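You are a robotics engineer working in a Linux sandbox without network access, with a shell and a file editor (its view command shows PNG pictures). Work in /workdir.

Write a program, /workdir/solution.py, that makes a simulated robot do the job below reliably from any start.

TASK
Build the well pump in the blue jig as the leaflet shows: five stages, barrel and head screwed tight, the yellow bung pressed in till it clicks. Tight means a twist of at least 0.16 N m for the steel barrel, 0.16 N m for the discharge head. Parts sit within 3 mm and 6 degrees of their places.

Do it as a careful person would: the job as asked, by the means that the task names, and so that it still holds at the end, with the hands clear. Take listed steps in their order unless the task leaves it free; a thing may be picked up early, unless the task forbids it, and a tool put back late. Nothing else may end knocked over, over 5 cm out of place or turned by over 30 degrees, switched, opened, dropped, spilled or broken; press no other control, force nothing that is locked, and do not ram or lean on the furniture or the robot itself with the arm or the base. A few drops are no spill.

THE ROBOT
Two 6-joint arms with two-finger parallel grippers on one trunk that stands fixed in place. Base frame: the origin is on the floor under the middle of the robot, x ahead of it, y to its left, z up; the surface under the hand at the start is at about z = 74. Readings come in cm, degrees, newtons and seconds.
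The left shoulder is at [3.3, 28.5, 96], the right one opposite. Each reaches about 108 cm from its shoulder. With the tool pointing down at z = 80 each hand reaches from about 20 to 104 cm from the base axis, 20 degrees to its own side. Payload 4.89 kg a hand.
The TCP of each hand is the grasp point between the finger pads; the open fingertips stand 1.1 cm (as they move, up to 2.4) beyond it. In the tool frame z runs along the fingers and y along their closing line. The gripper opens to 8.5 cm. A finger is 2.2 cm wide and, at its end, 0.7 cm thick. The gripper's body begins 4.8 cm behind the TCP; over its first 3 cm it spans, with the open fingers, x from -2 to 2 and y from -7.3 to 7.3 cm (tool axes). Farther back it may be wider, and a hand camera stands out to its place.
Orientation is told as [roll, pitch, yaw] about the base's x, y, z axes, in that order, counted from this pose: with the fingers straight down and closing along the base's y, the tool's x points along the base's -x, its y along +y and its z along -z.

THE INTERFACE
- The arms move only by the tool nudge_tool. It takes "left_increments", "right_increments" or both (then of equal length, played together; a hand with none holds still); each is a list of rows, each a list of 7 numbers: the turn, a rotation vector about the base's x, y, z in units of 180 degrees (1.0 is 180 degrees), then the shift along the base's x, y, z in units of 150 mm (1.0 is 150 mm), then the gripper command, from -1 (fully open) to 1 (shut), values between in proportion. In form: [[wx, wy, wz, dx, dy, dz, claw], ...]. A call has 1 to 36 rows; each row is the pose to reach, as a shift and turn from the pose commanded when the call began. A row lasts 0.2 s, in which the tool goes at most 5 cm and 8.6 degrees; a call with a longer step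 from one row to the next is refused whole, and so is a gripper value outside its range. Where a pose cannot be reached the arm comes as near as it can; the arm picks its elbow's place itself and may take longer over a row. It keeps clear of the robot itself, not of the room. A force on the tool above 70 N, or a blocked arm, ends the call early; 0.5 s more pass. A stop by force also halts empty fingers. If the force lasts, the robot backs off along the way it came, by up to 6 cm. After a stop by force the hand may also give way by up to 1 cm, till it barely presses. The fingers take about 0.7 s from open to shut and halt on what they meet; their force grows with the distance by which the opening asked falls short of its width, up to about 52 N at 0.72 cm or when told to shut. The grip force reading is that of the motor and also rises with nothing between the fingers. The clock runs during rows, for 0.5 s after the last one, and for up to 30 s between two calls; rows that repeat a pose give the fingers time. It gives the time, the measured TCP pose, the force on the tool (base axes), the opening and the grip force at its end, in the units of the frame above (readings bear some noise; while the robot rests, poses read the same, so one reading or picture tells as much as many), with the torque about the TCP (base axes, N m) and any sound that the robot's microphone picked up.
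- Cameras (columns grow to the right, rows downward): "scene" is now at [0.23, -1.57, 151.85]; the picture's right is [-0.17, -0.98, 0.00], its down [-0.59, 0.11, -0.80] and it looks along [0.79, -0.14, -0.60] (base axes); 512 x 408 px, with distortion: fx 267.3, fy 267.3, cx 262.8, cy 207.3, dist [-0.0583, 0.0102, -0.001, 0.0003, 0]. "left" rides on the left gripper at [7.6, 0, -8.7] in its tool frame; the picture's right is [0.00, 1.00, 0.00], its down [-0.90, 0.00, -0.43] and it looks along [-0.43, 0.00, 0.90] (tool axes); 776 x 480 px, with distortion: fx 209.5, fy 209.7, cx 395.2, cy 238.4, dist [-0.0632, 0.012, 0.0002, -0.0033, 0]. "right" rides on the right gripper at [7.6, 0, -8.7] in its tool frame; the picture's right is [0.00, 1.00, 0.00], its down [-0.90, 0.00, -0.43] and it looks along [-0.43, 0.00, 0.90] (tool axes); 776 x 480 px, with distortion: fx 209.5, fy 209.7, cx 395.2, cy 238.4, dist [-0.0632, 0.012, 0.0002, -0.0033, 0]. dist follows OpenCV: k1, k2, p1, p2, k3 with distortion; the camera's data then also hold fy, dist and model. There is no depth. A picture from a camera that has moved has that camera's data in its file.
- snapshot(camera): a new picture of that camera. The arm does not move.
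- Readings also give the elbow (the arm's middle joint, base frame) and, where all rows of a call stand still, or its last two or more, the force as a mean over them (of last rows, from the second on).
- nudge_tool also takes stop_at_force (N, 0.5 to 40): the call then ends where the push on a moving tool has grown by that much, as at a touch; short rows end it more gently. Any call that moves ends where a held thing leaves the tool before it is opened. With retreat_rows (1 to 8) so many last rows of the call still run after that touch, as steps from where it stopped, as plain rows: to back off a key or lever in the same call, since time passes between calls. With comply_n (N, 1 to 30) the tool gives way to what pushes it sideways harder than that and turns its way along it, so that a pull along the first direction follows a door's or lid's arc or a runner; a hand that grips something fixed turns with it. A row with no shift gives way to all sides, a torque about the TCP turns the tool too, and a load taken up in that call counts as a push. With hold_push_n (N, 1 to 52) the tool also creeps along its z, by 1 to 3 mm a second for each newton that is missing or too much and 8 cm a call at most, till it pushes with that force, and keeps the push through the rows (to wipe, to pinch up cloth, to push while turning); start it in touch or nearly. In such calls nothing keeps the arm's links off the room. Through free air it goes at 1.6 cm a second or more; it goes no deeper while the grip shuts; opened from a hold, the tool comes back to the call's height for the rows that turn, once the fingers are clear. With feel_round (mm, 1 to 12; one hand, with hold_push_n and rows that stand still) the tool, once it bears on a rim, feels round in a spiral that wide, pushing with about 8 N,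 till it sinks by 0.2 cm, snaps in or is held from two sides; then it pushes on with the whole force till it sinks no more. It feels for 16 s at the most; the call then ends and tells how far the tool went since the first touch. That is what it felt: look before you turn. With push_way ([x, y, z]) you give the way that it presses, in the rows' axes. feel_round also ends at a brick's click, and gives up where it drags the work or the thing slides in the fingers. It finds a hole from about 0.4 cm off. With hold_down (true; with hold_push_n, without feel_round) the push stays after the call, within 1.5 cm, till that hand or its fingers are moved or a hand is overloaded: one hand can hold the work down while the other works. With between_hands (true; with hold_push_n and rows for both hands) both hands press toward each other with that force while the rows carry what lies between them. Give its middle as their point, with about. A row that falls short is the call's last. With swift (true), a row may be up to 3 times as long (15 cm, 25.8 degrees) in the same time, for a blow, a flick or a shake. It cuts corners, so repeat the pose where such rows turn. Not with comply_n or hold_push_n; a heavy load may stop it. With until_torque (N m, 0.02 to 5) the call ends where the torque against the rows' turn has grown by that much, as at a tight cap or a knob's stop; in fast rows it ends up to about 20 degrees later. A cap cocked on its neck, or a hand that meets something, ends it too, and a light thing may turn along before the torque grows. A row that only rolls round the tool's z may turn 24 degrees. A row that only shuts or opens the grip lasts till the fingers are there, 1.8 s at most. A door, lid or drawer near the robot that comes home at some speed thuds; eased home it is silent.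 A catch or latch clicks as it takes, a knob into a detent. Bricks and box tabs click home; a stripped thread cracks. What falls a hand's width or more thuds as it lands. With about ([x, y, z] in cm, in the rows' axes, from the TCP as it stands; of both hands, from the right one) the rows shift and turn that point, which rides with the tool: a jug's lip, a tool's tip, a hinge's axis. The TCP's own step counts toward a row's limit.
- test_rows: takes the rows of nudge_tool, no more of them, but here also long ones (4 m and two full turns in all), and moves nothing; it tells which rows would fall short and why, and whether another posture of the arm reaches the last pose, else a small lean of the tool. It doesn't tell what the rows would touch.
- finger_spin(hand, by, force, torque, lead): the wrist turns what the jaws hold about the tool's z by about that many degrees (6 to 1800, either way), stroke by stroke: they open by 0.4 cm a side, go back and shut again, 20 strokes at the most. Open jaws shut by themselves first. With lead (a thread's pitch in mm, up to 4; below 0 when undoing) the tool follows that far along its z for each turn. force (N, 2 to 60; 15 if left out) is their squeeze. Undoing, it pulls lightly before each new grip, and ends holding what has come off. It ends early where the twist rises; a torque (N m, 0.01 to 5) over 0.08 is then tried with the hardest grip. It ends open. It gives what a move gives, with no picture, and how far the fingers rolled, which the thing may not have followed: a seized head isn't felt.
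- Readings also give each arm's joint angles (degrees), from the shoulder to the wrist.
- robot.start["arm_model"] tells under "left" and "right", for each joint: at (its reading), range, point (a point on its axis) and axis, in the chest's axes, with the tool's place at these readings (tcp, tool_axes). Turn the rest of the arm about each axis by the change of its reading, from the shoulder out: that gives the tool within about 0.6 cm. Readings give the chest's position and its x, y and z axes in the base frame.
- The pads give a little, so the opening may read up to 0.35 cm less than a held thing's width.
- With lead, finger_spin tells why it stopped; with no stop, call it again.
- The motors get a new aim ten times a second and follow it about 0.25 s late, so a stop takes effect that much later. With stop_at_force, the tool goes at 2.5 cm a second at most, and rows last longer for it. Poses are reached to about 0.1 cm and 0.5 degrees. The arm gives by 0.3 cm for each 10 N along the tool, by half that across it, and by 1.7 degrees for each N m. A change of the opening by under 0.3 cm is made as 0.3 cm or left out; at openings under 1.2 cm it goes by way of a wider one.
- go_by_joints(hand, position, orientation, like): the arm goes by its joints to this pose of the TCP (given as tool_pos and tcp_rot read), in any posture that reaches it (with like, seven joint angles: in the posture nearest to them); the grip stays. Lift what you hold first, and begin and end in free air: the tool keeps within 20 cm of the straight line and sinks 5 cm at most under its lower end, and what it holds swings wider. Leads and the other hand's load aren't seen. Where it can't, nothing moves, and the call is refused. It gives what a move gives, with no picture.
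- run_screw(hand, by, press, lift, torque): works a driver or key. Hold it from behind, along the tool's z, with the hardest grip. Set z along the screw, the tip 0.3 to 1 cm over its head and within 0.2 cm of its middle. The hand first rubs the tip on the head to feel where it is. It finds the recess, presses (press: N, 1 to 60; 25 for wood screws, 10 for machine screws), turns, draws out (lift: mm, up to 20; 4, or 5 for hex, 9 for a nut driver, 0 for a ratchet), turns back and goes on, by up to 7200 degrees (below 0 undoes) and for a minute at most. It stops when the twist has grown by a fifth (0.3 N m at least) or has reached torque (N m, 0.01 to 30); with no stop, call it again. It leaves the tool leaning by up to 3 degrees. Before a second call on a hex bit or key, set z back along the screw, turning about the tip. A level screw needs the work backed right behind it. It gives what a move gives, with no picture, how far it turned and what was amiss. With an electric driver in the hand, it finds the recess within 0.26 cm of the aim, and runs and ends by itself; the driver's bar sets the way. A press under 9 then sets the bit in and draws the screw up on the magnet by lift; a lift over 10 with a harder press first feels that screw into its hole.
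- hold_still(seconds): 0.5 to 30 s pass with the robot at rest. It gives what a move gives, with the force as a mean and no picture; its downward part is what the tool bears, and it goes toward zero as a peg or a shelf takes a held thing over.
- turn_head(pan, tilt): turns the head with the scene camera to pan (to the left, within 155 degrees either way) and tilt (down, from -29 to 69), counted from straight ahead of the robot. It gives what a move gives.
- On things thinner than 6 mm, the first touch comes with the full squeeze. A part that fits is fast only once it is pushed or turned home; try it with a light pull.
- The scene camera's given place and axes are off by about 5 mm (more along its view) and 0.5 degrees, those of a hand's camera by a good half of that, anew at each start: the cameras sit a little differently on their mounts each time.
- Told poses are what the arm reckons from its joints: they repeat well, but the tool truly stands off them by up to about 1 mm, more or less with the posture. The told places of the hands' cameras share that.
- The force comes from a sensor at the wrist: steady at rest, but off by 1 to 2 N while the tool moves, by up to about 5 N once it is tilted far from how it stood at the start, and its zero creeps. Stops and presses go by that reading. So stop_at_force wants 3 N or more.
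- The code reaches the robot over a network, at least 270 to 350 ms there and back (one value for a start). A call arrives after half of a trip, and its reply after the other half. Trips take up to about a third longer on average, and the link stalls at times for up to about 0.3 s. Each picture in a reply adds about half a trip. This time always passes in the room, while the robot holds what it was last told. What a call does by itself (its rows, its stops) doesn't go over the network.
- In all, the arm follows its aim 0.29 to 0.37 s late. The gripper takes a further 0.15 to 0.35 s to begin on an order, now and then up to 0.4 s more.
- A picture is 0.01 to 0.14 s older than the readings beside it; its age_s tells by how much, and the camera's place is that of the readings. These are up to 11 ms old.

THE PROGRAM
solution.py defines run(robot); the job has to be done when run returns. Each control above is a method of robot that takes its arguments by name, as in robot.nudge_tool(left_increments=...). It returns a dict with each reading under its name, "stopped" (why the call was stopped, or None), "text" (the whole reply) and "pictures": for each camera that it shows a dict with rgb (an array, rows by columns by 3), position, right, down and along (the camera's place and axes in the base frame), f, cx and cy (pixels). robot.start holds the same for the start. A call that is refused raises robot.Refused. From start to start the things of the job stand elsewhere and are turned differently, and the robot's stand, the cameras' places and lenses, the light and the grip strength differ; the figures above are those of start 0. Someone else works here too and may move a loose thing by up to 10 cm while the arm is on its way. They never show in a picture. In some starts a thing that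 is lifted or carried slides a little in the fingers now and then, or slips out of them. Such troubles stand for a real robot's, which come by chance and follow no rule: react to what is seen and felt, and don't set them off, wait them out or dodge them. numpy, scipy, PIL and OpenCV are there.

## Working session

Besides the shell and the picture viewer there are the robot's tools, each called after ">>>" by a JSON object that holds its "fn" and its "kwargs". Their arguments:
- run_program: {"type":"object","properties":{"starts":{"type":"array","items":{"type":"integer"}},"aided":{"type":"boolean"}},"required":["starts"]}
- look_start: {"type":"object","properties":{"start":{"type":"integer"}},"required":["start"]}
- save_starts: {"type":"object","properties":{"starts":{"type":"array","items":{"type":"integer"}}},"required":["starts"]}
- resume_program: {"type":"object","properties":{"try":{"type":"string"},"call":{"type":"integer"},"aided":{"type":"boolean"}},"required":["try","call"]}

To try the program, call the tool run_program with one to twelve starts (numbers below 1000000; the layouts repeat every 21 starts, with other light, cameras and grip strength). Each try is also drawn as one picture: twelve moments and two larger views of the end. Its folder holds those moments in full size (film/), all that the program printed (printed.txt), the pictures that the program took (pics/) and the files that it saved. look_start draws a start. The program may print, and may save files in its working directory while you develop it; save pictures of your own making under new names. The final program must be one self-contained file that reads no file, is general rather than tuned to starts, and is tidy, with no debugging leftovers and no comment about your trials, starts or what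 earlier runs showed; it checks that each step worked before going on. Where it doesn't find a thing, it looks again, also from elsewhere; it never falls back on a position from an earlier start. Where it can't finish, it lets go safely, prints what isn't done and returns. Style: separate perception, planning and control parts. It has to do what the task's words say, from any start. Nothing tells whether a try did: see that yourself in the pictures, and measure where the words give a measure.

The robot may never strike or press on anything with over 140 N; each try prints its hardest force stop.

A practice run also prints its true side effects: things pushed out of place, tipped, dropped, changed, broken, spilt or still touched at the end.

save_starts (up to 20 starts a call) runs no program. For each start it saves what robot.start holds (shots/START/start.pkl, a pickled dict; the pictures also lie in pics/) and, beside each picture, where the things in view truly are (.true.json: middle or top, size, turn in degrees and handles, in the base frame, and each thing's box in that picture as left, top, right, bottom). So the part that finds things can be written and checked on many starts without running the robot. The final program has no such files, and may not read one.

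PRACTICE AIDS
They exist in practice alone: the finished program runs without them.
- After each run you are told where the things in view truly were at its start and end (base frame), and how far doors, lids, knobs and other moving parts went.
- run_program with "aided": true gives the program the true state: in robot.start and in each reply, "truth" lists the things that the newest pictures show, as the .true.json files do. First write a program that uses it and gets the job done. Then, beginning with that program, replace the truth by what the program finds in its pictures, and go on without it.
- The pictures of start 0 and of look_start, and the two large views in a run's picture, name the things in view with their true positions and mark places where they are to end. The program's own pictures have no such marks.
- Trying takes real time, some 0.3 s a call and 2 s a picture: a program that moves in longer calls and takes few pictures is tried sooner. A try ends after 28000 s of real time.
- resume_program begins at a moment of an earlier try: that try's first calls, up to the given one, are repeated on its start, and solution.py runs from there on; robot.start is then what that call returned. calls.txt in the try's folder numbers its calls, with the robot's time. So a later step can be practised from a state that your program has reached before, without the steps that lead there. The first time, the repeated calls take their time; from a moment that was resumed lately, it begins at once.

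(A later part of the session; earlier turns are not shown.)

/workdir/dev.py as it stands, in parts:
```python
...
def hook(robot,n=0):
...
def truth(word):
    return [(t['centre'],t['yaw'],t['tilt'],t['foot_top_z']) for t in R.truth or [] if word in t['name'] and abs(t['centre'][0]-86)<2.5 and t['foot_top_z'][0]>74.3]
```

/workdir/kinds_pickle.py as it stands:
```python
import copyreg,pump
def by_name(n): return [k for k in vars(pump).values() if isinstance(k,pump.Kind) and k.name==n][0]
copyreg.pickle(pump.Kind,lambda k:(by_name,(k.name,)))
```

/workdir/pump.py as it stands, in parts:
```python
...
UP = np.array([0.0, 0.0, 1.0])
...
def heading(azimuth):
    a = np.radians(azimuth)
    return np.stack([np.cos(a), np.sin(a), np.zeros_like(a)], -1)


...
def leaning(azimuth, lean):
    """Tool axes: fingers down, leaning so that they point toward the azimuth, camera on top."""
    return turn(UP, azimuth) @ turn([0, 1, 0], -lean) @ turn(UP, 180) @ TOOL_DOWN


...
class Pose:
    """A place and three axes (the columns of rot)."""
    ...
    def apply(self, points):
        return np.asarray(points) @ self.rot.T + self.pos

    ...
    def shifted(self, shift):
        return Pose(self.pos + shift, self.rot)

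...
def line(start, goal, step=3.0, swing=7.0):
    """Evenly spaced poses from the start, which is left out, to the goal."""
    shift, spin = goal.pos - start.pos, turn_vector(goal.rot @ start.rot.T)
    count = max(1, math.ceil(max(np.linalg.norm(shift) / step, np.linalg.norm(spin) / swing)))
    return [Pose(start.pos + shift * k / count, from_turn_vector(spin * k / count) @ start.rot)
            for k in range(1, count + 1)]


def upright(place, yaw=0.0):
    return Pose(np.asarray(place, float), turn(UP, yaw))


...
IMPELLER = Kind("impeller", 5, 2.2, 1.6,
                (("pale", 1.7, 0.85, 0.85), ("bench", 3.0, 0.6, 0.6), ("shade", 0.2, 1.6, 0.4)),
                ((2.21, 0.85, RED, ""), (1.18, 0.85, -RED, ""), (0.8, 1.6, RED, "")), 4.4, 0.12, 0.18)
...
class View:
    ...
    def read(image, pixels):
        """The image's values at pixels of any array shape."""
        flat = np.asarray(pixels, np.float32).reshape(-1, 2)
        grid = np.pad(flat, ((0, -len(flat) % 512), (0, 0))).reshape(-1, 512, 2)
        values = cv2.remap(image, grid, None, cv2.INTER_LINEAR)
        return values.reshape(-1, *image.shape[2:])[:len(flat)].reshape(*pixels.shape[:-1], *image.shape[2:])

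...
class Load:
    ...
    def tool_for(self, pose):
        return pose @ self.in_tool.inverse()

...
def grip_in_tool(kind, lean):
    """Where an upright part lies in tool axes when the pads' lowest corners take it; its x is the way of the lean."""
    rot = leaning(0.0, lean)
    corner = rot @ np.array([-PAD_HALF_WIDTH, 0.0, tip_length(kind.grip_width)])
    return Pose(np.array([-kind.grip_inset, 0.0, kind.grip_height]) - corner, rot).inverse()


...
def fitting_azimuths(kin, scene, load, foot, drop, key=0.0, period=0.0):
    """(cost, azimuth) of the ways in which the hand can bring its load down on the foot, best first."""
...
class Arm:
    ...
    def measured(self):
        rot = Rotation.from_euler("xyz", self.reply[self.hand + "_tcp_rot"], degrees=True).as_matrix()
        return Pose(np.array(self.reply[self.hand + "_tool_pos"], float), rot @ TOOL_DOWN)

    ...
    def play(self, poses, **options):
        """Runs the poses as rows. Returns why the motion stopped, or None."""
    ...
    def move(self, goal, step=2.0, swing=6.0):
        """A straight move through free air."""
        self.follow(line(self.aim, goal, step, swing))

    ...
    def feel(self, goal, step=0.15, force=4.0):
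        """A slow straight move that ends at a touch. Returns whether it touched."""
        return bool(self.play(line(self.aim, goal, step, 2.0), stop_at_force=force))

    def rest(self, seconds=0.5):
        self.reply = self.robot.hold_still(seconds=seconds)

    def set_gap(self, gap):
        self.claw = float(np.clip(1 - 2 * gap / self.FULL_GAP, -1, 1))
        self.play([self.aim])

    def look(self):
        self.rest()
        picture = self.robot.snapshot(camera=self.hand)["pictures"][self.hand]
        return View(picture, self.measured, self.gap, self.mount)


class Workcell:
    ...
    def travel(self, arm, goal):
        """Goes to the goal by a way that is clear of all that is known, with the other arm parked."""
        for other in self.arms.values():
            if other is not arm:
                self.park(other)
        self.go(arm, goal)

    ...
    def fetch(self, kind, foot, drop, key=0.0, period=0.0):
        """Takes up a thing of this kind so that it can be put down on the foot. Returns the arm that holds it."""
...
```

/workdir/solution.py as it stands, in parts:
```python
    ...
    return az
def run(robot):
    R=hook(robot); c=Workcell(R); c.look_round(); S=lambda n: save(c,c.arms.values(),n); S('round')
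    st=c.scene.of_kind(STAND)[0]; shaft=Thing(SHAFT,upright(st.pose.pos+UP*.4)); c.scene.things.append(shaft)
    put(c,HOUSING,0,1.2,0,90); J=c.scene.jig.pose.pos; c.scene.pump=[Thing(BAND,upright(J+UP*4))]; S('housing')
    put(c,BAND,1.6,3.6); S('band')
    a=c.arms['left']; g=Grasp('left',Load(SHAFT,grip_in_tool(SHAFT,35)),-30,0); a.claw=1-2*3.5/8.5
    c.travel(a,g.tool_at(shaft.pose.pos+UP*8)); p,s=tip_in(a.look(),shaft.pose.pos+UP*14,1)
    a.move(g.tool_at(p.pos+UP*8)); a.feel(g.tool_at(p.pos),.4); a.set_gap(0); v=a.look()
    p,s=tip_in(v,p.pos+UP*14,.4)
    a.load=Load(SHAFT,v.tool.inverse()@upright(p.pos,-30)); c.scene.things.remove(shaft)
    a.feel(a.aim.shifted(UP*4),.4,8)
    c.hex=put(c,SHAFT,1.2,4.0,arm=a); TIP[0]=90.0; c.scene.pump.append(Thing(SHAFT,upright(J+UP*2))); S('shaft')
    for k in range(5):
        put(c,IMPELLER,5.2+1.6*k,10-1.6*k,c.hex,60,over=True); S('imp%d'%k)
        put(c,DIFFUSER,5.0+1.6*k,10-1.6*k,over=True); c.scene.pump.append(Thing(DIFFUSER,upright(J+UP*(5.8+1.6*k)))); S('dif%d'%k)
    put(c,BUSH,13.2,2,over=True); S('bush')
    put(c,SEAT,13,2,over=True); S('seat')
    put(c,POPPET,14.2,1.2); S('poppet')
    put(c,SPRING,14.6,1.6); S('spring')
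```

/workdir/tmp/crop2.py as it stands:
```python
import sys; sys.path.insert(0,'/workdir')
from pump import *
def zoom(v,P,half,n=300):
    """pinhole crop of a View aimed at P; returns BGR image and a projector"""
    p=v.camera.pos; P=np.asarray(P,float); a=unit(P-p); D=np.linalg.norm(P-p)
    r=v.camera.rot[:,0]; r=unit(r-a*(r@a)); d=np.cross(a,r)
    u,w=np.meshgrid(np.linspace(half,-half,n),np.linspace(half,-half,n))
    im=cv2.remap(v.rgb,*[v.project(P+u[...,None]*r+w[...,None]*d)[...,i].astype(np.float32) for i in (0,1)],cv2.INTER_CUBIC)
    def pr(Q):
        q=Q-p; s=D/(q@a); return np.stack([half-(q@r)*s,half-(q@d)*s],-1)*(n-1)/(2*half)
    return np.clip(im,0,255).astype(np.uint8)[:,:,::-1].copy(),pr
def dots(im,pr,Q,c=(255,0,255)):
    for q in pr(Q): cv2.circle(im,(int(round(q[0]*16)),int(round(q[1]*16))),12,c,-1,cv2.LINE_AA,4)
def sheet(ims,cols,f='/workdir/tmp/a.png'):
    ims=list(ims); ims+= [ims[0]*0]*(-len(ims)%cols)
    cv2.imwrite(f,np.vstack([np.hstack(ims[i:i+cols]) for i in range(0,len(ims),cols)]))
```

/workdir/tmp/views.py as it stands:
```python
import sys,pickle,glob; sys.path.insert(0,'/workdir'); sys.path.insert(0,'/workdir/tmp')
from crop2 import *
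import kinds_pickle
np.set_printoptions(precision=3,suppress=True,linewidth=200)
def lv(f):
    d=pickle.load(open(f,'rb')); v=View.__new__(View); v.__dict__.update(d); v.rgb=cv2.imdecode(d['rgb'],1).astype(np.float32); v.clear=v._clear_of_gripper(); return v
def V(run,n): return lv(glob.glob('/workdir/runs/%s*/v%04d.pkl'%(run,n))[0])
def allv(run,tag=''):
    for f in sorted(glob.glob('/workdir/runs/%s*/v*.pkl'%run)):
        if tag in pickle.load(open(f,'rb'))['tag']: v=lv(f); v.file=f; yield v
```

>>> {"fn": "run_program", "kwargs": {"starts": [0,1], "aided": true}}

```text
start 0: the program crashed; ended at 469 s after 287 calls; force stops 0; side effects: wp impeller on the floor; wp diffuser on the floor; picture: runs/010_start0/film.png
truly, at the start (base frame, cm): suction housing middle [81.4, 21.5, 76.6], turned -124.0 degrees; strainer band middle [81.3, -25.9, 75.0], turned 156.0 degrees; pump shaft middle [94.5, 20.0, 81.4], turned -90.0 degrees; stage impeller middle [103.3, 24.0, 74.8], turned 178.0 degrees; stage diffuser middle [71.8, -13.0, 75.0], turned 26.0 degrees; stage impeller middle [87.4, 44.8, 74.8], turned -8.0 degrees; stage diffuser middle [66.6, -34.1, 75.0], turned -56.0 degrees; stage impeller middle [82.4, 33.4, 74.8], turned -172.0 degrees; stage diffuser middle [68.3, -46.3, 75.0], turned -163.0 degrees; stage impeller middle [91.2, -15.6, 74.8], turned 88.0 degrees; stage diffuser middle [68.8, -22.2, 75.0], turned -116.0 degrees; stage impeller middle [104.3, 34.7, 74.8], turned -39.0 degrees; stage diffuser middle [79.0, -36.2, 75.0], turned -157.0 degrees; bronze bush middle [74.6, 11.4, 74.7], turned 11.0 degrees; valve seat middle [74.5, 2.5, 75.0], turned -2.0 degrees; valve poppet middle [72.8, 32.6, 74.9], turned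 -143.0 degrees
truly, at the end (base frame, cm): suction housing middle [86.0, -5.0, 77.6], turned -90.0 degrees; strainer band middle [86.1, -5.0, 77.6], turned -177.0 degrees; pump shaft middle [86.0, -5.0, 83.2], turned -143.0 degrees; stage impeller middle [103.3, 24.0, 74.8], turned 178.0 degrees; stage diffuser middle [71.8, -13.0, 75.0], turned 26.0 degrees; stage impeller middle [60.9, 2.6, 0.8], turned -22.0 degrees; stage diffuser middle [12.8, -39.9, 1.0], turned -142.0 degrees; stage impeller middle [85.9, -5.2, 90.1], turned 153.0 degrees; stage diffuser middle [66.2, -54.7, 75.0], turned -160.0 degrees; stage impeller middle [91.2, -15.6, 74.8], turned 88.0 degrees; stage diffuser middle [68.8, -22.2, 75.0], turned -116.0 degrees; stage impeller middle [104.3, 34.7, 74.8], turned -39.0 degrees; stage diffuser middle [79.0, -36.2, 75.0], turned -157.0 degrees; bronze bush middle [74.6, 11.4, 74.7], turned 11.0 degrees; valve seat middle [74.5, 2.5, 75.0], turned -2.0 degrees; valve poppet middle [72.8, 32.6, 74.9], turned -143.0 degrees
suction housing l az -67 gap 5.47 True z 0.21 [ 1.3 -3.5 -5.4] ([86.0, -5.0, 77.6], -90.0, 0, [75.0, 80.3]) after ([86.0, -5.0, 77.6], -90.0, 0, [75.0, 80.2])
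strainer band r az 70 gap 5.96 True z 1.82 [-0.1  0.8 -0.1] ([86.0, -5.0, 77.6], 175.0, 0, [76.6, 78.6]) after ([86.0, -5.0, 77.6], 176.0, 0, [76.6, 78.6])
pump shaft l az -65 gap 1.0 True z 1.41 [ 0.7 -1.5  1.1] ([86.0, -5.0, 83.2], -125.0, 0, [76.2, 90.2]) after ([86.0, -5.0, 83.2], -125.0, 0, [76.2, 90.2])
  tip [-0.   -0.03] 1.0 impeller l az -57 gap 4.37 True z 14.88 [ 0.2 -1.4  1.2] ([86.0, -5.0, 90.5], 175.0, 0, [89.7, 91.3]) after ([86.0, -5.0, 90.5], 175.0, 0, [89.7, 91.3])
  tip [0.04 0.06] 0.78 diffuser r az 60 gap 5.4 True z 15.56 [-1.9  0.2  1.2] ([86.0, -4.6, 91.4], -41.0, 0, [90.4, 92.4]) after [0, 0, 0, 0]
  tip [-0.01 -0.15] 0.59 impeller l az -70 gap 4.37 True z 14.75 [-0.4 -0.3  1.3] ([86.0, -5.0, 90.3], -64.0, 19, [88.9, 91.8]) after ([85.9, -4.7, 90.2], 170.0, 31, [87.9, 92.4])
  tip [0.29 0.38] 0.59 diffuser r az 60 gap 5.44 True z 15.11 [-1.8  0.7  0.5] ([86.2, -4.5, 90.9], -83.0, 10, [89.3, 92.5]) after [0, 0, 0, 0]
Traceback (most recent call last):
  File "solution.py", line 45, in run
    put(c,IMPELLER,5.2+1.6*k,10-1.6*k,c.hex,60,over=True); S('imp%d'%k)
    ~~~^^^^^^^^^^^^^^^^^^^^^^^^^^^^^^^^^^^^^^^^^^^^^^^^^^
  File "solution.py", line 10, in put
    arm=arm or c.fetch(kind,foot,entry+2,key,period); gap=arm.gap
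               ~~~~~~~^^^^^^^^^^^^^^^^^^^^^^^^^^^^^^
  File "/workdir/pump.py", line 1064, in fetch
    grasp = plan_grasp(self.kins, self.scene, thing, foot, drop)
  File "/workdir/pump.py", line 891, in plan_grasp
    raise Trouble(f"no way to take the {kind.name}")
pump.Trouble: no way to take the impeller

start 1: the program crashed; ended at 180 s after 101 calls; force stops 0; side effects: none; picture: runs/010_start1/film.png
truly, at the start (base frame, cm): suction housing middle [88.2, -9.5, 76.6], turned 162.0 degrees; strainer band middle [77.8, -6.0, 75.0], turned -147.0 degrees; pump shaft middle [94.5, 30.0, 81.4], turned -90.0 degrees; stage impeller middle [72.1, 17.5, 74.8], turned -35.0 degrees; stage diffuser middle [68.1, -4.4, 75.0], turned -135.0 degrees; stage impeller middle [85.3, 22.4, 74.8], turned -180.0 degrees; stage diffuser middle [76.7, -19.3, 75.0], turned -57.0 degrees; stage impeller middle [80.7, 31.0, 74.8], turned -9.0 degrees; stage diffuser middle [85.7, -40.8, 75.0], turned -53.0 degrees; stage impeller middle [95.3, 48.1, 74.8], turned -29.0 degrees; stage diffuser middle [65.3, -18.2, 75.0], turned -158.0 degrees; stage impeller middle [90.1, 37.2, 74.8], turned -159.0 degrees; stage diffuser middle [70.2, -33.3, 75.0], turned 79.0 degrees; bronze bush middle [65.3, 24.4, 74.7], turned 164.0 degrees; valve seat middle [96.7, 19.4, 75.0], turned 52.0 degrees; valve poppet middle [103.9, 38.2, 74.9], turned 111.0 degrees
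truly, at the end (base frame, cm): suction housing middle [85.6, 4.8, 78.4], turned -155.0 degrees; strainer band middle [77.8, -6.0, 75.0], turned -147.0 degrees; pump shaft middle [94.5, 30.0, 81.4], turned -90.0 degrees; stage impeller middle [72.1, 17.5, 74.8], turned -35.0 degrees; stage diffuser middle [68.1, -4.4, 75.0], turned -135.0 degrees; stage impeller middle [85.3, 22.4, 74.8], turned -180.0 degrees; stage diffuser middle [76.7, -19.3, 75.0], turned -57.0 degrees; stage impeller middle [80.7, 31.0, 74.8], turned -9.0 degrees; stage diffuser middle [85.7, -40.8, 75.0], turned -53.0 degrees; stage impeller middle [95.3, 48.1, 74.8], turned -29.0 degrees; stage diffuser middle [65.3, -18.2, 75.0], turned -158.0 degrees; stage impeller middle [90.1, 37.2, 74.8], turned -159.0 degrees; bronze bush middle [65.3, 24.4, 74.7], turned 164.0 degrees; valve seat middle [96.7, 19.4, 75.0], turned 52.0 degrees; valve poppet middle [103.9, 38.2, 74.9], turned 111.0 degrees; valve spring middle [74.9, 41.5, 74.8], turned -147.0 degrees
Traceback (most recent call last):
  File "solution.py", line 35, in run
    put(c,HOUSING,0,1.2,0,90); J=c.scene.jig.pose.pos; c.scene.pump=[Thing(BAND,upright(J+UP*4))]; S('housing')
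    ~~~^^^^^^^^^^^^^^^^^^^^^^
  File "solution.py", line 23, in put
    c.travel(arm,goal.shifted(UP*(entry+2))); arm.look()
    ~~~~~~~~^^^^^^^^^^^^^^^^^^^^^^^^^^^^^^^^
  File "/workdir/pump.py", line 1033, in travel
    self.go(arm, goal)
    ~~~~~~~^^^^^^^^^^^
  File "/workdir/pump.py", line 1037, in go
    arm.follow(leg)
    ~~~~~~~~~~^^^^^
  File "/workdir/pump.py", line 957, in follow
    raise Trouble(f"the {self.hand} arm was {stopped}")
pump.Trouble: the right arm was stopped in row 1 (right hand): the held thing left the tool; the commanded pose is now the measured one
```

```bash
cd /workdir; grep -A40 "STATE shaft" runs/010_start0/log.txt | cut -c1-170 | sed -n '7,22p'; tail -12 runs/010_start1/log.txt | cut -c1-190; cat > tmp/t8.py <<'P'
from views import *
ims=[]
for v in allv('010_start0'):
    if v.n<172 or v.n>240: continue
    P=v.tool.apply(grip_in_tool(IMPELLER,35).pos+0)+UP*1
    im,pr=zoom(v,P,3.2,300); cv2.putText(im,'%d %s'%(v.n,v.tag[-14:]),(3,14),0,.5,(0,0,255)); ims.append(im)
sheet(ims,5)
P
cd tmp; python3 t8.py
```

```text
171 LOOK l put/fetch/sight F [-0.2 -1.1  1.5] T [0.2  0.14 0.07] gap 5.92
172 t295 l put/fetch/move n1 tcp [81.96 33.67 78.96] off [-0.02  0.   -0.02] F [-0.5 -1.4  1.5] T [0.22 0.1  0.11] gap 5.92 0.0 
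173 t298 l put/fetch/feel n7 tcp [82.05 33.68 76.46] off [ 0.07  0.01 -0.04] F [-0.2 -0.5  0.7] T [0.08 0.1  0.04] gap 5.92 0.1 
174 t300 l put/fetch/set_gap n1 tcp [82.05 33.69 76.49] off [ 0.07  0.02 -0.01] F [ 0.2 -0.9  0.9] T [0.11 0.14 0.04] gap 4.37 51.3 
176 LOOK l put/fetch F [-0.3 -0.9  1.3] T [0.15 0.1  0.08] gap 4.37
177 t303 l put/fetch/move n3 part [82.32 33.3  76.97] off [ 0.02  0.   -0.04] F [-0.2 -1.1  0.3] T [0.12 0.08 0.05] gap 4.37 51.4 
178 t306 l put/travel/go n7 part [82.32 33.3  97.51] off [0.02 0.   0.  ] F [-0.3 -2.1  0.8] T [0.27 0.1  0.13] gap 4.37 51.8 
179 t309 l put/travel/go n10 part [84.24 -2.37 97.47] off [ 0.04 -0.03 -0.04] F [ 0.2 -1.9  0.2] T [0.2  0.13 0.07] gap 4.37 51.7 
180 t310 l put/travel/go n3 part [84.23 -2.34 91.  ] off [ 0.03 -0.   -0.  ] F [ 0.6 -1.2  0.3] T [0.14 0.17 0.  ] gap 4.37 52.3 
182 LOOK l put F [ 0.4 -0.8  0.6] T [0.13 0.16 0.  ] gap 4.37
183 t313 l put/move n2 part [85.94 -5.09 90.98] off [ 0.02 -0.03 -0.02] F [ 0.1 -1.2  0.1] T [0.15 0.12 0.03] gap 4.37 52.1 
184 t314 l put/move n1 part [85.94 -5.06 90.25] off [ 0.02  0.   -0.05] F [ 0.  -1.4  1.3] T [0.22 0.14 0.05] gap 4.37 51.4 
186 LOOK l put F [ 0.2 -1.7  1.4] T [0.27 0.19 0.05] gap 4.37
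187 t319 l put/feel n8 part [85.93 -5.06 89.68] off [ 0.01  0.   -0.  ] F [ 0.3 -1.2  1.5] T [0.13 0.11 0.03] gap 4.37 51.6 STOP stopped in row 8 (left hand): the force o
189 LOOK l put F [ 0.2 -1.4  1.2] T [0.19 0.13 0.05] gap 4.37
190 t322 l put/set_gap n1 tcp [85.7  -4.63 92.16] off [ 0.01  0.01 -0.01] F [ 0.  -0.9  1.1] T [0.14 0.13 0.03] gap 5.4 0.2 
87 t160 r put/fetch/travel/go n17 tcp [ 84.8  -15.14  88.24] off [-0.02  0.04  0.01] F [ 0.  -0.8  0.1] T [0.09 0.01 0.11] gap 7.0 0.1 
89 LOOK r put/fetch/sight F [ 0.  -0.5  0.1] T [0.06 0.02 0.1 ] gap 7.04
90 t164 r put/fetch/travel/go n3 tcp [87.77 -9.89 82.46] off [0.01 0.05 0.03] F [ 0.2 -0.7  0.4] T [0.06 0.03 0.13] gap 7.04 0.1 
92 LOOK r put/fetch/sight F [ 0.1 -0.7  0.6] T [0.06 0.04 0.13] gap 7.04
93 t167 r put/fetch/move n1 tcp [87.77 -9.9  82.46] off [0.01 0.05 0.03] F [ 0.2 -0.5  0.6] T [0.05 0.03 0.13] gap 7.04 0.1 
94 t170 r put/fetch/feel n8 tcp [87.77 -9.89 79.22] off [ 0.01  0.06 -0.01] F [ 0.4 -0.5  0.6] T [0.04 0.08 0.14] gap 7.04 0.1 
95 t172 r put/fetch/set_gap n1 tcp [87.77 -9.89 79.24] off [0.01 0.06 0.01] F [ 1.1 -0.2  0.5] T [0.09 0.05 0.07] gap 5.47 59.7 
97 LOOK r put/fetch F [-0.5  0.1  0.6] T [0.08 0.01 0.14] gap 5.47
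98 t176 r put/fetch/move n3 part [88.11 -9.39 76.96] off [-0.02  0.07 -0.03] F [ 0.  -0.4 -5.2] T [0.06 0.03 0.09] gap 5.47 60.3 
99 t177 r put/travel/go n2 part [88.1  -9.43 82.75] off [-0.02  0.03 -0.01] F [ 0.1 -0.3 -5.4] T [0.04 0.01 0.07] gap 5.47 60.3 
100 t179 r put/travel/go n4 part [85.95  5.02 83.11] off [-0.06  0.02  0.35] F [ 0.1 -1.2 -0.2] T [ 0.17 -0.01  0.1 ] gap 5.07 2.4 
101 t180 r put/travel/go n2 part [85.99  4.99 82.49] off [-0.01 -0.01 -0.  ] F [ 0.2 -0.5 -0.1] T [0.06 0.02 0.12] gap 0.0 0.4 STOP stopped in row 1 (right hand): the held thing left the too
```

View /workdir/tmp/a.png

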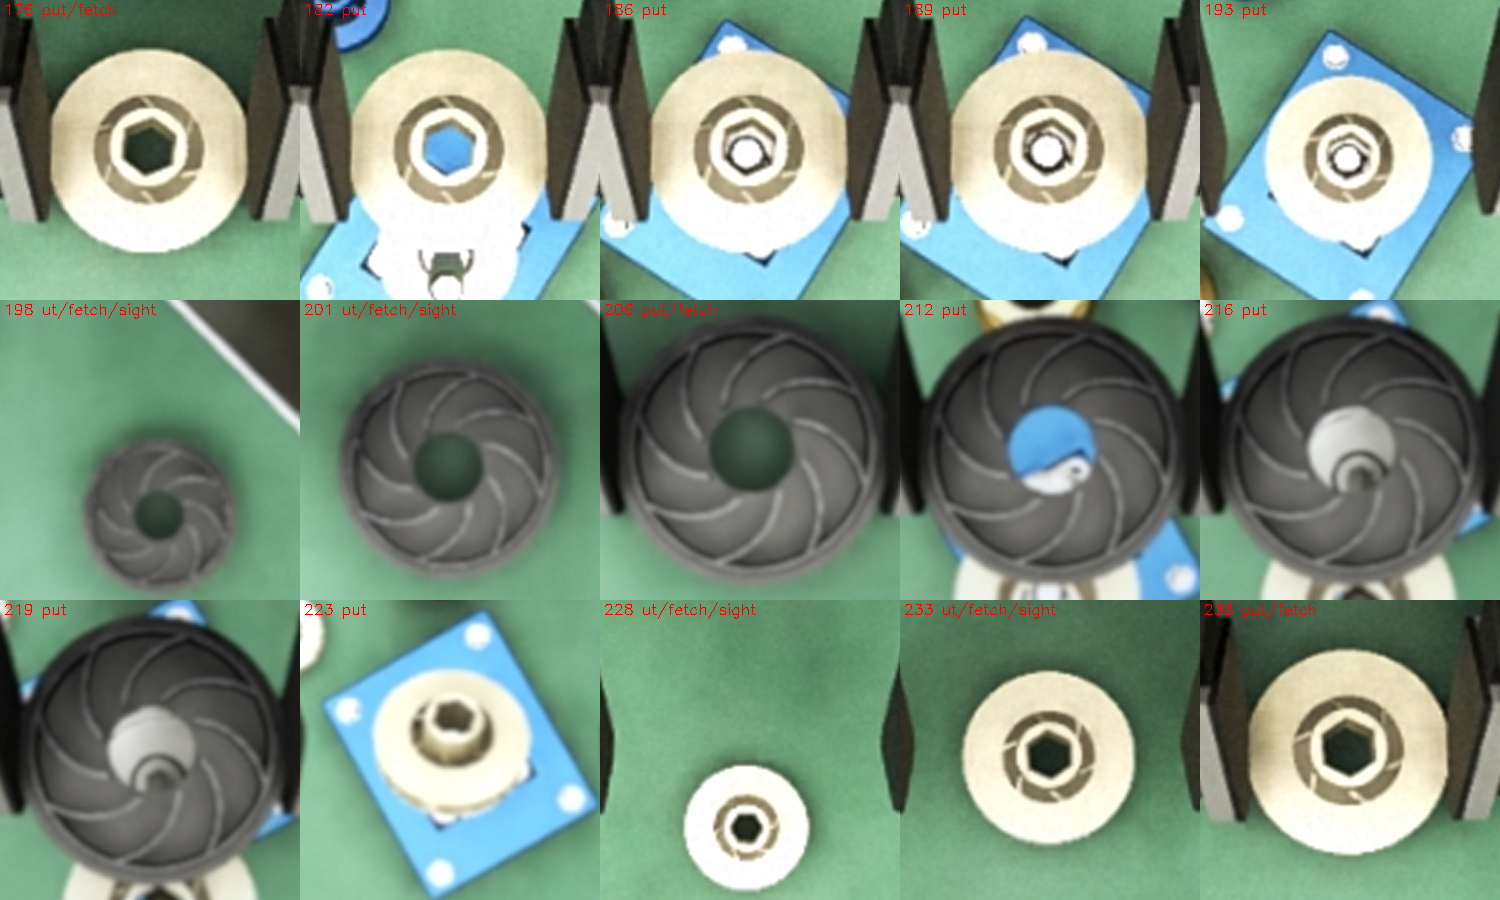

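```bash
cd /workdir; grep STATE runs/010_start0/log.txt; sed -n '160,166p' runs/010_start0/calls.txt | cut -c1-150; cat >> dev.py <<'P'
def load(robot,run,name):
    n,obj=pickle.load(open('/workdir/runs/%s/state_%s.pkl'%(run,name),'rb')); hook(robot,n)
    for a in getattr(obj,'cell',obj).arms.values(): a.robot=R
    return obj
P
cp solution.py tmp/sol_stack.py; python3 - <<'P'
s=open('/workdir/solution.py').read()
s=s[:s.index('def run(robot)')]+'''def run(robot):
    c=load(robot,'010_start0','shaft'); a=c.arms['left']; J=c.jig_seen['left'].pos*[1,1,0]
    a.move(a.aim.shifted(UP*4)); a.set_gap(8.5)
    for z,back,lean in ((91,7,70),(88,9,80)):
        c.travel(a,Pose(J+UP*z-heading(-60)*back,leaning(-60,lean))); a.look()
    foot=J+UP*80.2
    arm=c.fetch(IMPELLER,foot,12,c.hex,60); az=fitting_azimuths(arm.kin,c.scene,arm.load,foot,12,c.hex,60)[0][1]
    at=lambda z,yaw=0,d=0: arm.load.tool_for(upright(J+UP*z+d,az+yaw)); zz=lambda: round((arm.measured@arm.load.in_tool).pos[2],2)
    c.travel(arm,at(92)); arm.move(at(90.5))
    for yaw in (0,-8,-16,-24,-32,-40,-48,8):
        arm.move(at(90.1,yaw)); t=arm.feel(at(87.8,yaw),.12); print(yaw,t,zz(),truth('impel'),truth('shaft')); arm.look()
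        if not t: break
    t=arm.feel(at(81,yaw),.3) or arm.feel(at(79.5,yaw),.12); print(t,zz(),truth('impel')); arm.look()
'''
open('/workdir/solution.py','w').write(s)
P
```

```text
STATE round 86
STATE housing 112
STATE band 138
STATE shaft 163
STATE imp0 194
STATE dif0 224
STATE imp1 257
STATE dif1 287
160 278.9 s nudge_tool
161 280.2 s nudge_tool
162 281.5 s hold_still
163 281.8 s snapshot
164 284.3 s nudge_tool
165 287.6 s nudge_tool
166 289.1 s nudge_tool
```

>>> {"fn": "resume_program", "kwargs": {"try": "010_start0", "call": 163, "aided": true}}

```text
start 0: the program ran to its end; ended at 373 s after 61 calls; force stops 0; side effects: wp impeller is still touched; picture: runs/011_start0/film.png
truly, at the start (base frame, cm): suction housing middle [81.4, 21.5, 76.6], turned -124.0 degrees; strainer band middle [81.3, -25.9, 75.0], turned 156.0 degrees; pump shaft middle [94.5, 20.0, 81.4], turned -90.0 degrees; stage impeller middle [103.3, 24.0, 74.8], turned 178.0 degrees; stage diffuser middle [71.8, -13.0, 75.0], turned 26.0 degrees; stage impeller middle [87.4, 44.8, 74.8], turned -8.0 degrees; stage diffuser middle [66.6, -34.1, 75.0], turned -56.0 degrees; stage impeller middle [82.4, 33.4, 74.8], turned -172.0 degrees; stage diffuser middle [68.3, -46.3, 75.0], turned -163.0 degrees; stage impeller middle [91.2, -15.6, 74.8], turned 88.0 degrees; stage diffuser middle [68.8, -22.2, 75.0], turned -116.0 degrees; stage impeller middle [104.3, 34.7, 74.8], turned -39.0 degrees; stage diffuser middle [79.0, -36.2, 75.0], turned -157.0 degrees; bronze bush middle [74.6, 11.4, 74.7], turned 11.0 degrees; valve seat middle [74.5, 2.5, 75.0], turned -2.0 degrees; valve poppet middle [72.8, 32.6, 74.9], turned -143.0 degrees
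truly, at the end (base frame, cm): suction housing middle [86.0, -5.0, 77.6], turned -90.0 degrees; strainer band middle [86.0, -5.0, 77.6], turned 176.0 degrees; pump shaft middle [86.0, -5.0, 83.2], turned -117.0 degrees; stage impeller middle [103.3, 24.0, 74.8], turned 178.0 degrees; stage diffuser middle [71.8, -13.0, 75.0], turned 26.0 degrees; stage diffuser middle [66.6, -34.1, 75.0], turned -56.0 degrees; stage impeller middle [86.0, -5.0, 90.4], turned -177.0 degrees; stage diffuser middle [68.3, -46.3, 75.0], turned -163.0 degrees; stage impeller middle [91.2, -15.6, 74.8], turned 88.0 degrees; stage diffuser middle [68.8, -22.2, 75.0], turned -116.0 degrees; stage impeller middle [104.3, 34.7, 74.8], turned -39.0 degrees; stage diffuser middle [79.0, -36.2, 75.0], turned -157.0 degrees; bronze bush middle [74.6, 11.4, 74.7], turned 11.0 degrees; valve seat middle [74.5, 2.5, 75.0], turned -2.0 degrees; valve spring middle [94.7, 25.7, 74.8], turned -82.0 degrees; steel barrel middle [93.1, -27.1, 77.0], turned 104.0 degrees
0 True 89.61 [([86.0, -5.0, 90.4], 175.0, 0, [89.6, 91.2])] [([86.0, -5.0, 83.2], -125.0, 0, [76.2, 90.2])]
-8 True 89.62 [([86.0, -4.9, 90.4], 167.0, 0, [89.6, 91.2])] [([86.0, -5.0, 83.2], -133.0, 0, [76.2, 90.2])]
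-16 True 89.6 [([86.1, -5.0, 90.4], 159.0, 0, [89.6, 91.2])] [([86.0, -5.0, 83.2], -141.0, 0, [76.2, 90.2])]
-24 True 89.6 [([86.0, -5.0, 90.4], 151.0, 0, [89.6, 91.2])] [([86.0, -5.0, 83.2], -149.0, 0, [76.2, 90.2])]
-32 True 89.61 [([86.1, -5.0, 90.4], 143.0, 0, [89.6, 91.2])] [([86.0, -5.0, 83.2], -157.0, 0, [76.2, 90.2])]
-40 True 89.6 [([86.1, -5.0, 90.4], 135.0, 0, [89.6, 91.2])] [([86.0, -5.0, 83.2], -165.0, 0, [76.2, 90.2])]
-48 True 89.63 [([86.1, -5.0, 90.4], 127.0, 0, [89.6, 91.2])] [([86.0, -5.0, 83.2], -173.0, 0, [76.2, 90.2])]
8 True 89.61 [([86.0, -5.0, 90.4], -177.0, 0, [89.6, 91.2])] [([86.0, -5.0, 83.2], -117.0, 0, [76.2, 90.2])]
True 89.61 [([86.0, -5.0, 90.4], -177.0, 0, [89.6, 91.2])]
```

```bash
cd /workdir; cut -c1-150 runs/011_start0/log.txt | sed -n '24,36p'; cat > tmp/t8.py <<'P'
from views import *
ims=[]
L=list(allv('011_start0'))
for v in L[:2]:
  for z,h in ((89,1.8),(85,7)):
    im,pr=zoom(v,(85.94,-5.03,z),h,600)
    r=heading(30)
    dots(im,pr,np.array([[85.94,-5.03,zz] for zz in np.arange(90.2,80,-.5)])+r*.8); dots(im,pr,np.array([[85.94,-5.03,90.2]])+r*np.array([[.5],[-.5]]),(0,0,255)); ims.append(im)
sheet([ims[0],ims[2],ims[3]],3)
P
cd tmp; python3 t8.py
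```

```text
193 LOOK l  F [ 0.4 -1.   1.1] T [0.15 0.17 0.01] gap 4.37
194 t330 l move n2 part [85.95 -5.04 90.08] off [ 0.03 -0.01 -0.02] F [ 0.1 -0.9 -0.9] T [0.16 0.13 0.  ] gap 4.37 50.8 
195 t332 l feel n20 part [85.96 -4.99 89.62] off [ 0.04  0.04 -0.  ] F [ 0.3 -0.8  0.1] T [ 0.02  0.08 -0.01] gap 4.37 51.5 STOP stopped in row 9 (lef
197 LOOK l  F [ 0.3 -0.5  0. ] T [ 0.02  0.1  -0.02] gap 4.37
198 t335 l move n2 part [85.97 -5.03 90.1 ] off [ 0.04  0.01 -0.  ] F [ 0.8 -1.1 -1.7] T [ 0.12  0.22 -0.07] gap 4.37 50.9 
199 t338 l feel n20 part [86.01 -5.06 89.6 ] off [ 0.07 -0.02 -0.  ] F [ 1.1 -1.5  0.7] T [ 0.15  0.19 -0.06] gap 4.37 51.1 STOP stopped in row 8 (lef
201 LOOK l  F [ 0.4 -1.5  0.7] T [0.19 0.1  0.  ] gap 4.37
202 t341 l move n2 part [85.92 -5.05 90.07] off [ 0.    0.   -0.03] F [ 0.3 -1.1 -1.7] T [ 0.16  0.11 -0.03] gap 4.37 50.4 
203 t343 l feel n20 part [85.99 -5.02 89.6 ] off [ 0.07  0.01 -0.  ] F [ 0.3 -0.9  0.7] T [ 0.09  0.1  -0.02] gap 4.37 51.0 STOP stopped in row 9 (lef
205 LOOK l  F [ 0.2 -0.8 -0.1] T [ 0.09  0.1  -0.02] gap 4.37
206 t346 l move n2 part [85.95 -5.03 90.06] off [ 0.03 -0.   -0.04] F [ 0.6 -1.3 -2.3] T [ 0.08  0.16 -0.07] gap 4.37 50.9 
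207 t349 l feel n20 part [85.99 -5.05 89.61] off [ 0.06 -0.01 -0.  ] F [ 0.9 -0.8 -0.1] T [ 0.    0.18 -0.09] gap 4.37 50.4 STOP stopped in row 8 (lef
209 LOOK l  F [ 0.9 -0.8 -0.4] T [ 0.02  0.18 -0.08] gap 4.37
```

View /workdir/tmp/a.png

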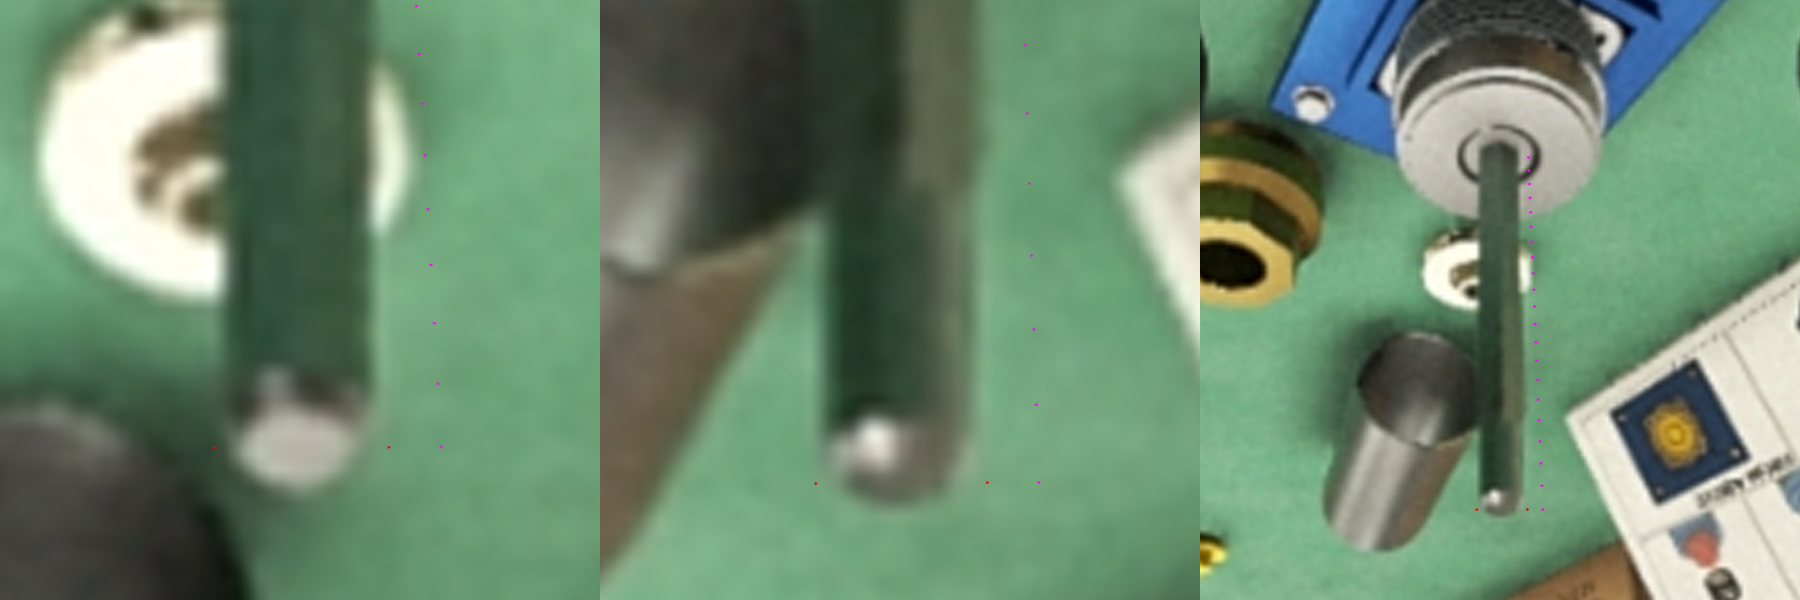

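```bash
cd /workdir; python3 - <<'P'
s=open('/workdir/solution.py').read()
s=s[:s.index('def run(robot)')]+'''def run(robot):
    c=load(robot,'010_start0','shaft'); a=c.arms['left']; J=c.jig_seen['left'].pos*[1,1,0]
    foot=J+UP*80.2
    arm=c.fetch(IMPELLER,foot,12,c.hex,60); az=fitting_azimuths(arm.kin,c.scene,arm.load,foot,12,c.hex,60)[0][1]
    at=lambda z,yaw=0,d=0: arm.load.tool_for(upright(J+UP*z+d,az+yaw)); zz=lambda: round((arm.measured@arm.load.in_tool).pos[2],2)
    c.travel(arm,at(92)); arm.move(at(90.5)); arm.rest(); f0=arm.force
    for z in list(np.arange(90.1,88,-.15))+list(np.arange(87.5,80.6,-1))+list(np.arange(80.6,79.5,-.15)):
        arm.play(line(arm.aim,at(z),.3)+[at(z)]*3); f=arm.force-f0; print('%.2f %.2f'%(z,zz()),f.round(1),end=' | ')
        if abs(f[2])>22: break
    arm.look(); print(truth('impel'),truth('shaft'))
    arm.load=None; arm.set_gap(5.4); arm.look(); print(truth('impel'),truth('shaft'))
'''
open('/workdir/solution.py','w').write(s)
P
```

```text
(no output)
```

>>> {"fn": "resume_program", "kwargs": {"try": "010_start0", "call": 163, "aided": true}}

```text
start 0: the program ran to its end; ended at 374 s after 53 calls; force stops 0; side effects: none; picture: runs/012_start0/film.png
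truly, at the start (base frame, cm): suction housing middle [81.4, 21.5, 76.6], turned -124.0 degrees; strainer band middle [81.3, -25.9, 75.0], turned 156.0 degrees; pump shaft middle [94.5, 20.0, 81.4], turned -90.0 degrees; stage impeller middle [103.3, 24.0, 74.8], turned 178.0 degrees; stage diffuser middle [71.8, -13.0, 75.0], turned 26.0 degrees; stage impeller middle [87.4, 44.8, 74.8], turned -8.0 degrees; stage diffuser middle [66.6, -34.1, 75.0], turned -56.0 degrees; stage impeller middle [82.4, 33.4, 74.8], turned -172.0 degrees; stage diffuser middle [68.3, -46.3, 75.0], turned -163.0 degrees; stage impeller middle [91.2, -15.6, 74.8], turned 88.0 degrees; stage diffuser middle [68.8, -22.2, 75.0], turned -116.0 degrees; stage impeller middle [104.3, 34.7, 74.8], turned -39.0 degrees; stage diffuser middle [79.0, -36.2, 75.0], turned -157.0 degrees; bronze bush middle [74.6, 11.4, 74.7], turned 11.0 degrees; valve seat middle [74.5, 2.5, 75.0], turned -2.0 degrees; valve poppet middle [72.8, 32.6, 74.9], turned -143.0 degrees
truly, at the end (base frame, cm): suction housing middle [86.0, -5.0, 77.6], turned -90.0 degrees; strainer band middle [86.1, -5.0, 77.6], turned 176.0 degrees; pump shaft middle [86.0, -5.0, 83.2], turned -125.0 degrees; stage impeller middle [103.3, 24.0, 74.8], turned 178.0 degrees; stage diffuser middle [71.8, -13.0, 75.0], turned 26.0 degrees; stage diffuser middle [66.6, -34.1, 75.0], turned -56.0 degrees; stage impeller middle [86.1, -5.0, 81.1], turned 174.0 degrees; stage diffuser middle [68.3, -46.3, 75.0], turned -163.0 degrees; stage impeller middle [91.2, -15.6, 74.8], turned 88.0 degrees; stage diffuser middle [68.8, -22.2, 75.0], turned -116.0 degrees; stage diffuser middle [79.0, -36.2, 75.0], turned -157.0 degrees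; bronze bush middle [74.6, 11.4, 74.7], turned 11.0 degrees; valve seat middle [74.5, 2.5, 75.0], turned -2.0 degrees; steel barrel middle [93.1, -27.1, 77.0], turned 104.0 degrees; discharge head middle [81.3, -15.4, 76.2], turned 90.0 degrees; transit bung middle [89.1, -51.3, 75.0], turned -36.0 degrees
90.10 90.10 [-0.2 -1.6 -0.5] | 89.95 89.90 [-0.3 -1.2 -1. ] | 89.80 89.79 [ 0.  -1.1 -0.5] | 89.65 89.62 [-0.3 -1.4 -0.7] | 89.50 89.54 [ 0.1 -1.2 -0.1] | 89.35 89.44 [ 0.2 -1.4  2.9] | 89.20 89.44 [-0.1 -1.5  4.1] | 89.05 89.43 [ 0.  -1.6  7.4] | 88.90 89.43 [-0.5 -1.2  8.3] | 88.75 89.35 [-0.6 -1.3 10.3] | 88.60 89.23 [-0.8 -1.5 10.4] | 88.45 89.05 [-0.2 -1.6  9.8] | 88.30 88.97 [-0.5 -1.3  9.9] | 88.15 88.81 [-0.6 -1.6  9.5] | 87.50 88.09 [-0.7 -1.3  9.9] | 86.50 87.06 [-1.1 -2.1  9.8] | 85.50 86.06 [-0.9 -1.5  9.4] | 84.50 85.06 [-1.1 -1.1  9.3] | 83.50 84.04 [-1.3 -1.3  9.7] | 82.50 83.10 [-0.3 -2.   9.1] | 81.50 82.04 [-1.6 -1.9  8.5] | 80.60 81.20 [-2.2 -1.4  8.9] | 80.45 81.07 [-2.6 -1.1  9.1] | 80.30 80.89 [-2.3 -1.6  8.4] | 80.15 80.77 [-1.9 -1.4  8.9] | 80.00 80.54 [-2.  -1.   8.8] | 79.85 80.45 [ 0.4 -1.7  9. ] | 79.70 80.27 [-1.8 -1.7  9.6] | 79.55 80.26 [-1.8 -1.6 10.9] | [([86.1, -5.0, 81.1], 175.0, 0, [80.2, 81.9])] [([86.1, -5.0, 83.2], -125.0, 0, [76.2, 90.2])]
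[([86.1, -5.0, 81.1], 174.0, 0, [80.2, 81.9])] [([86.0, -5.0, 83.2], -125.0, 0, [76.2, 90.2])]
```

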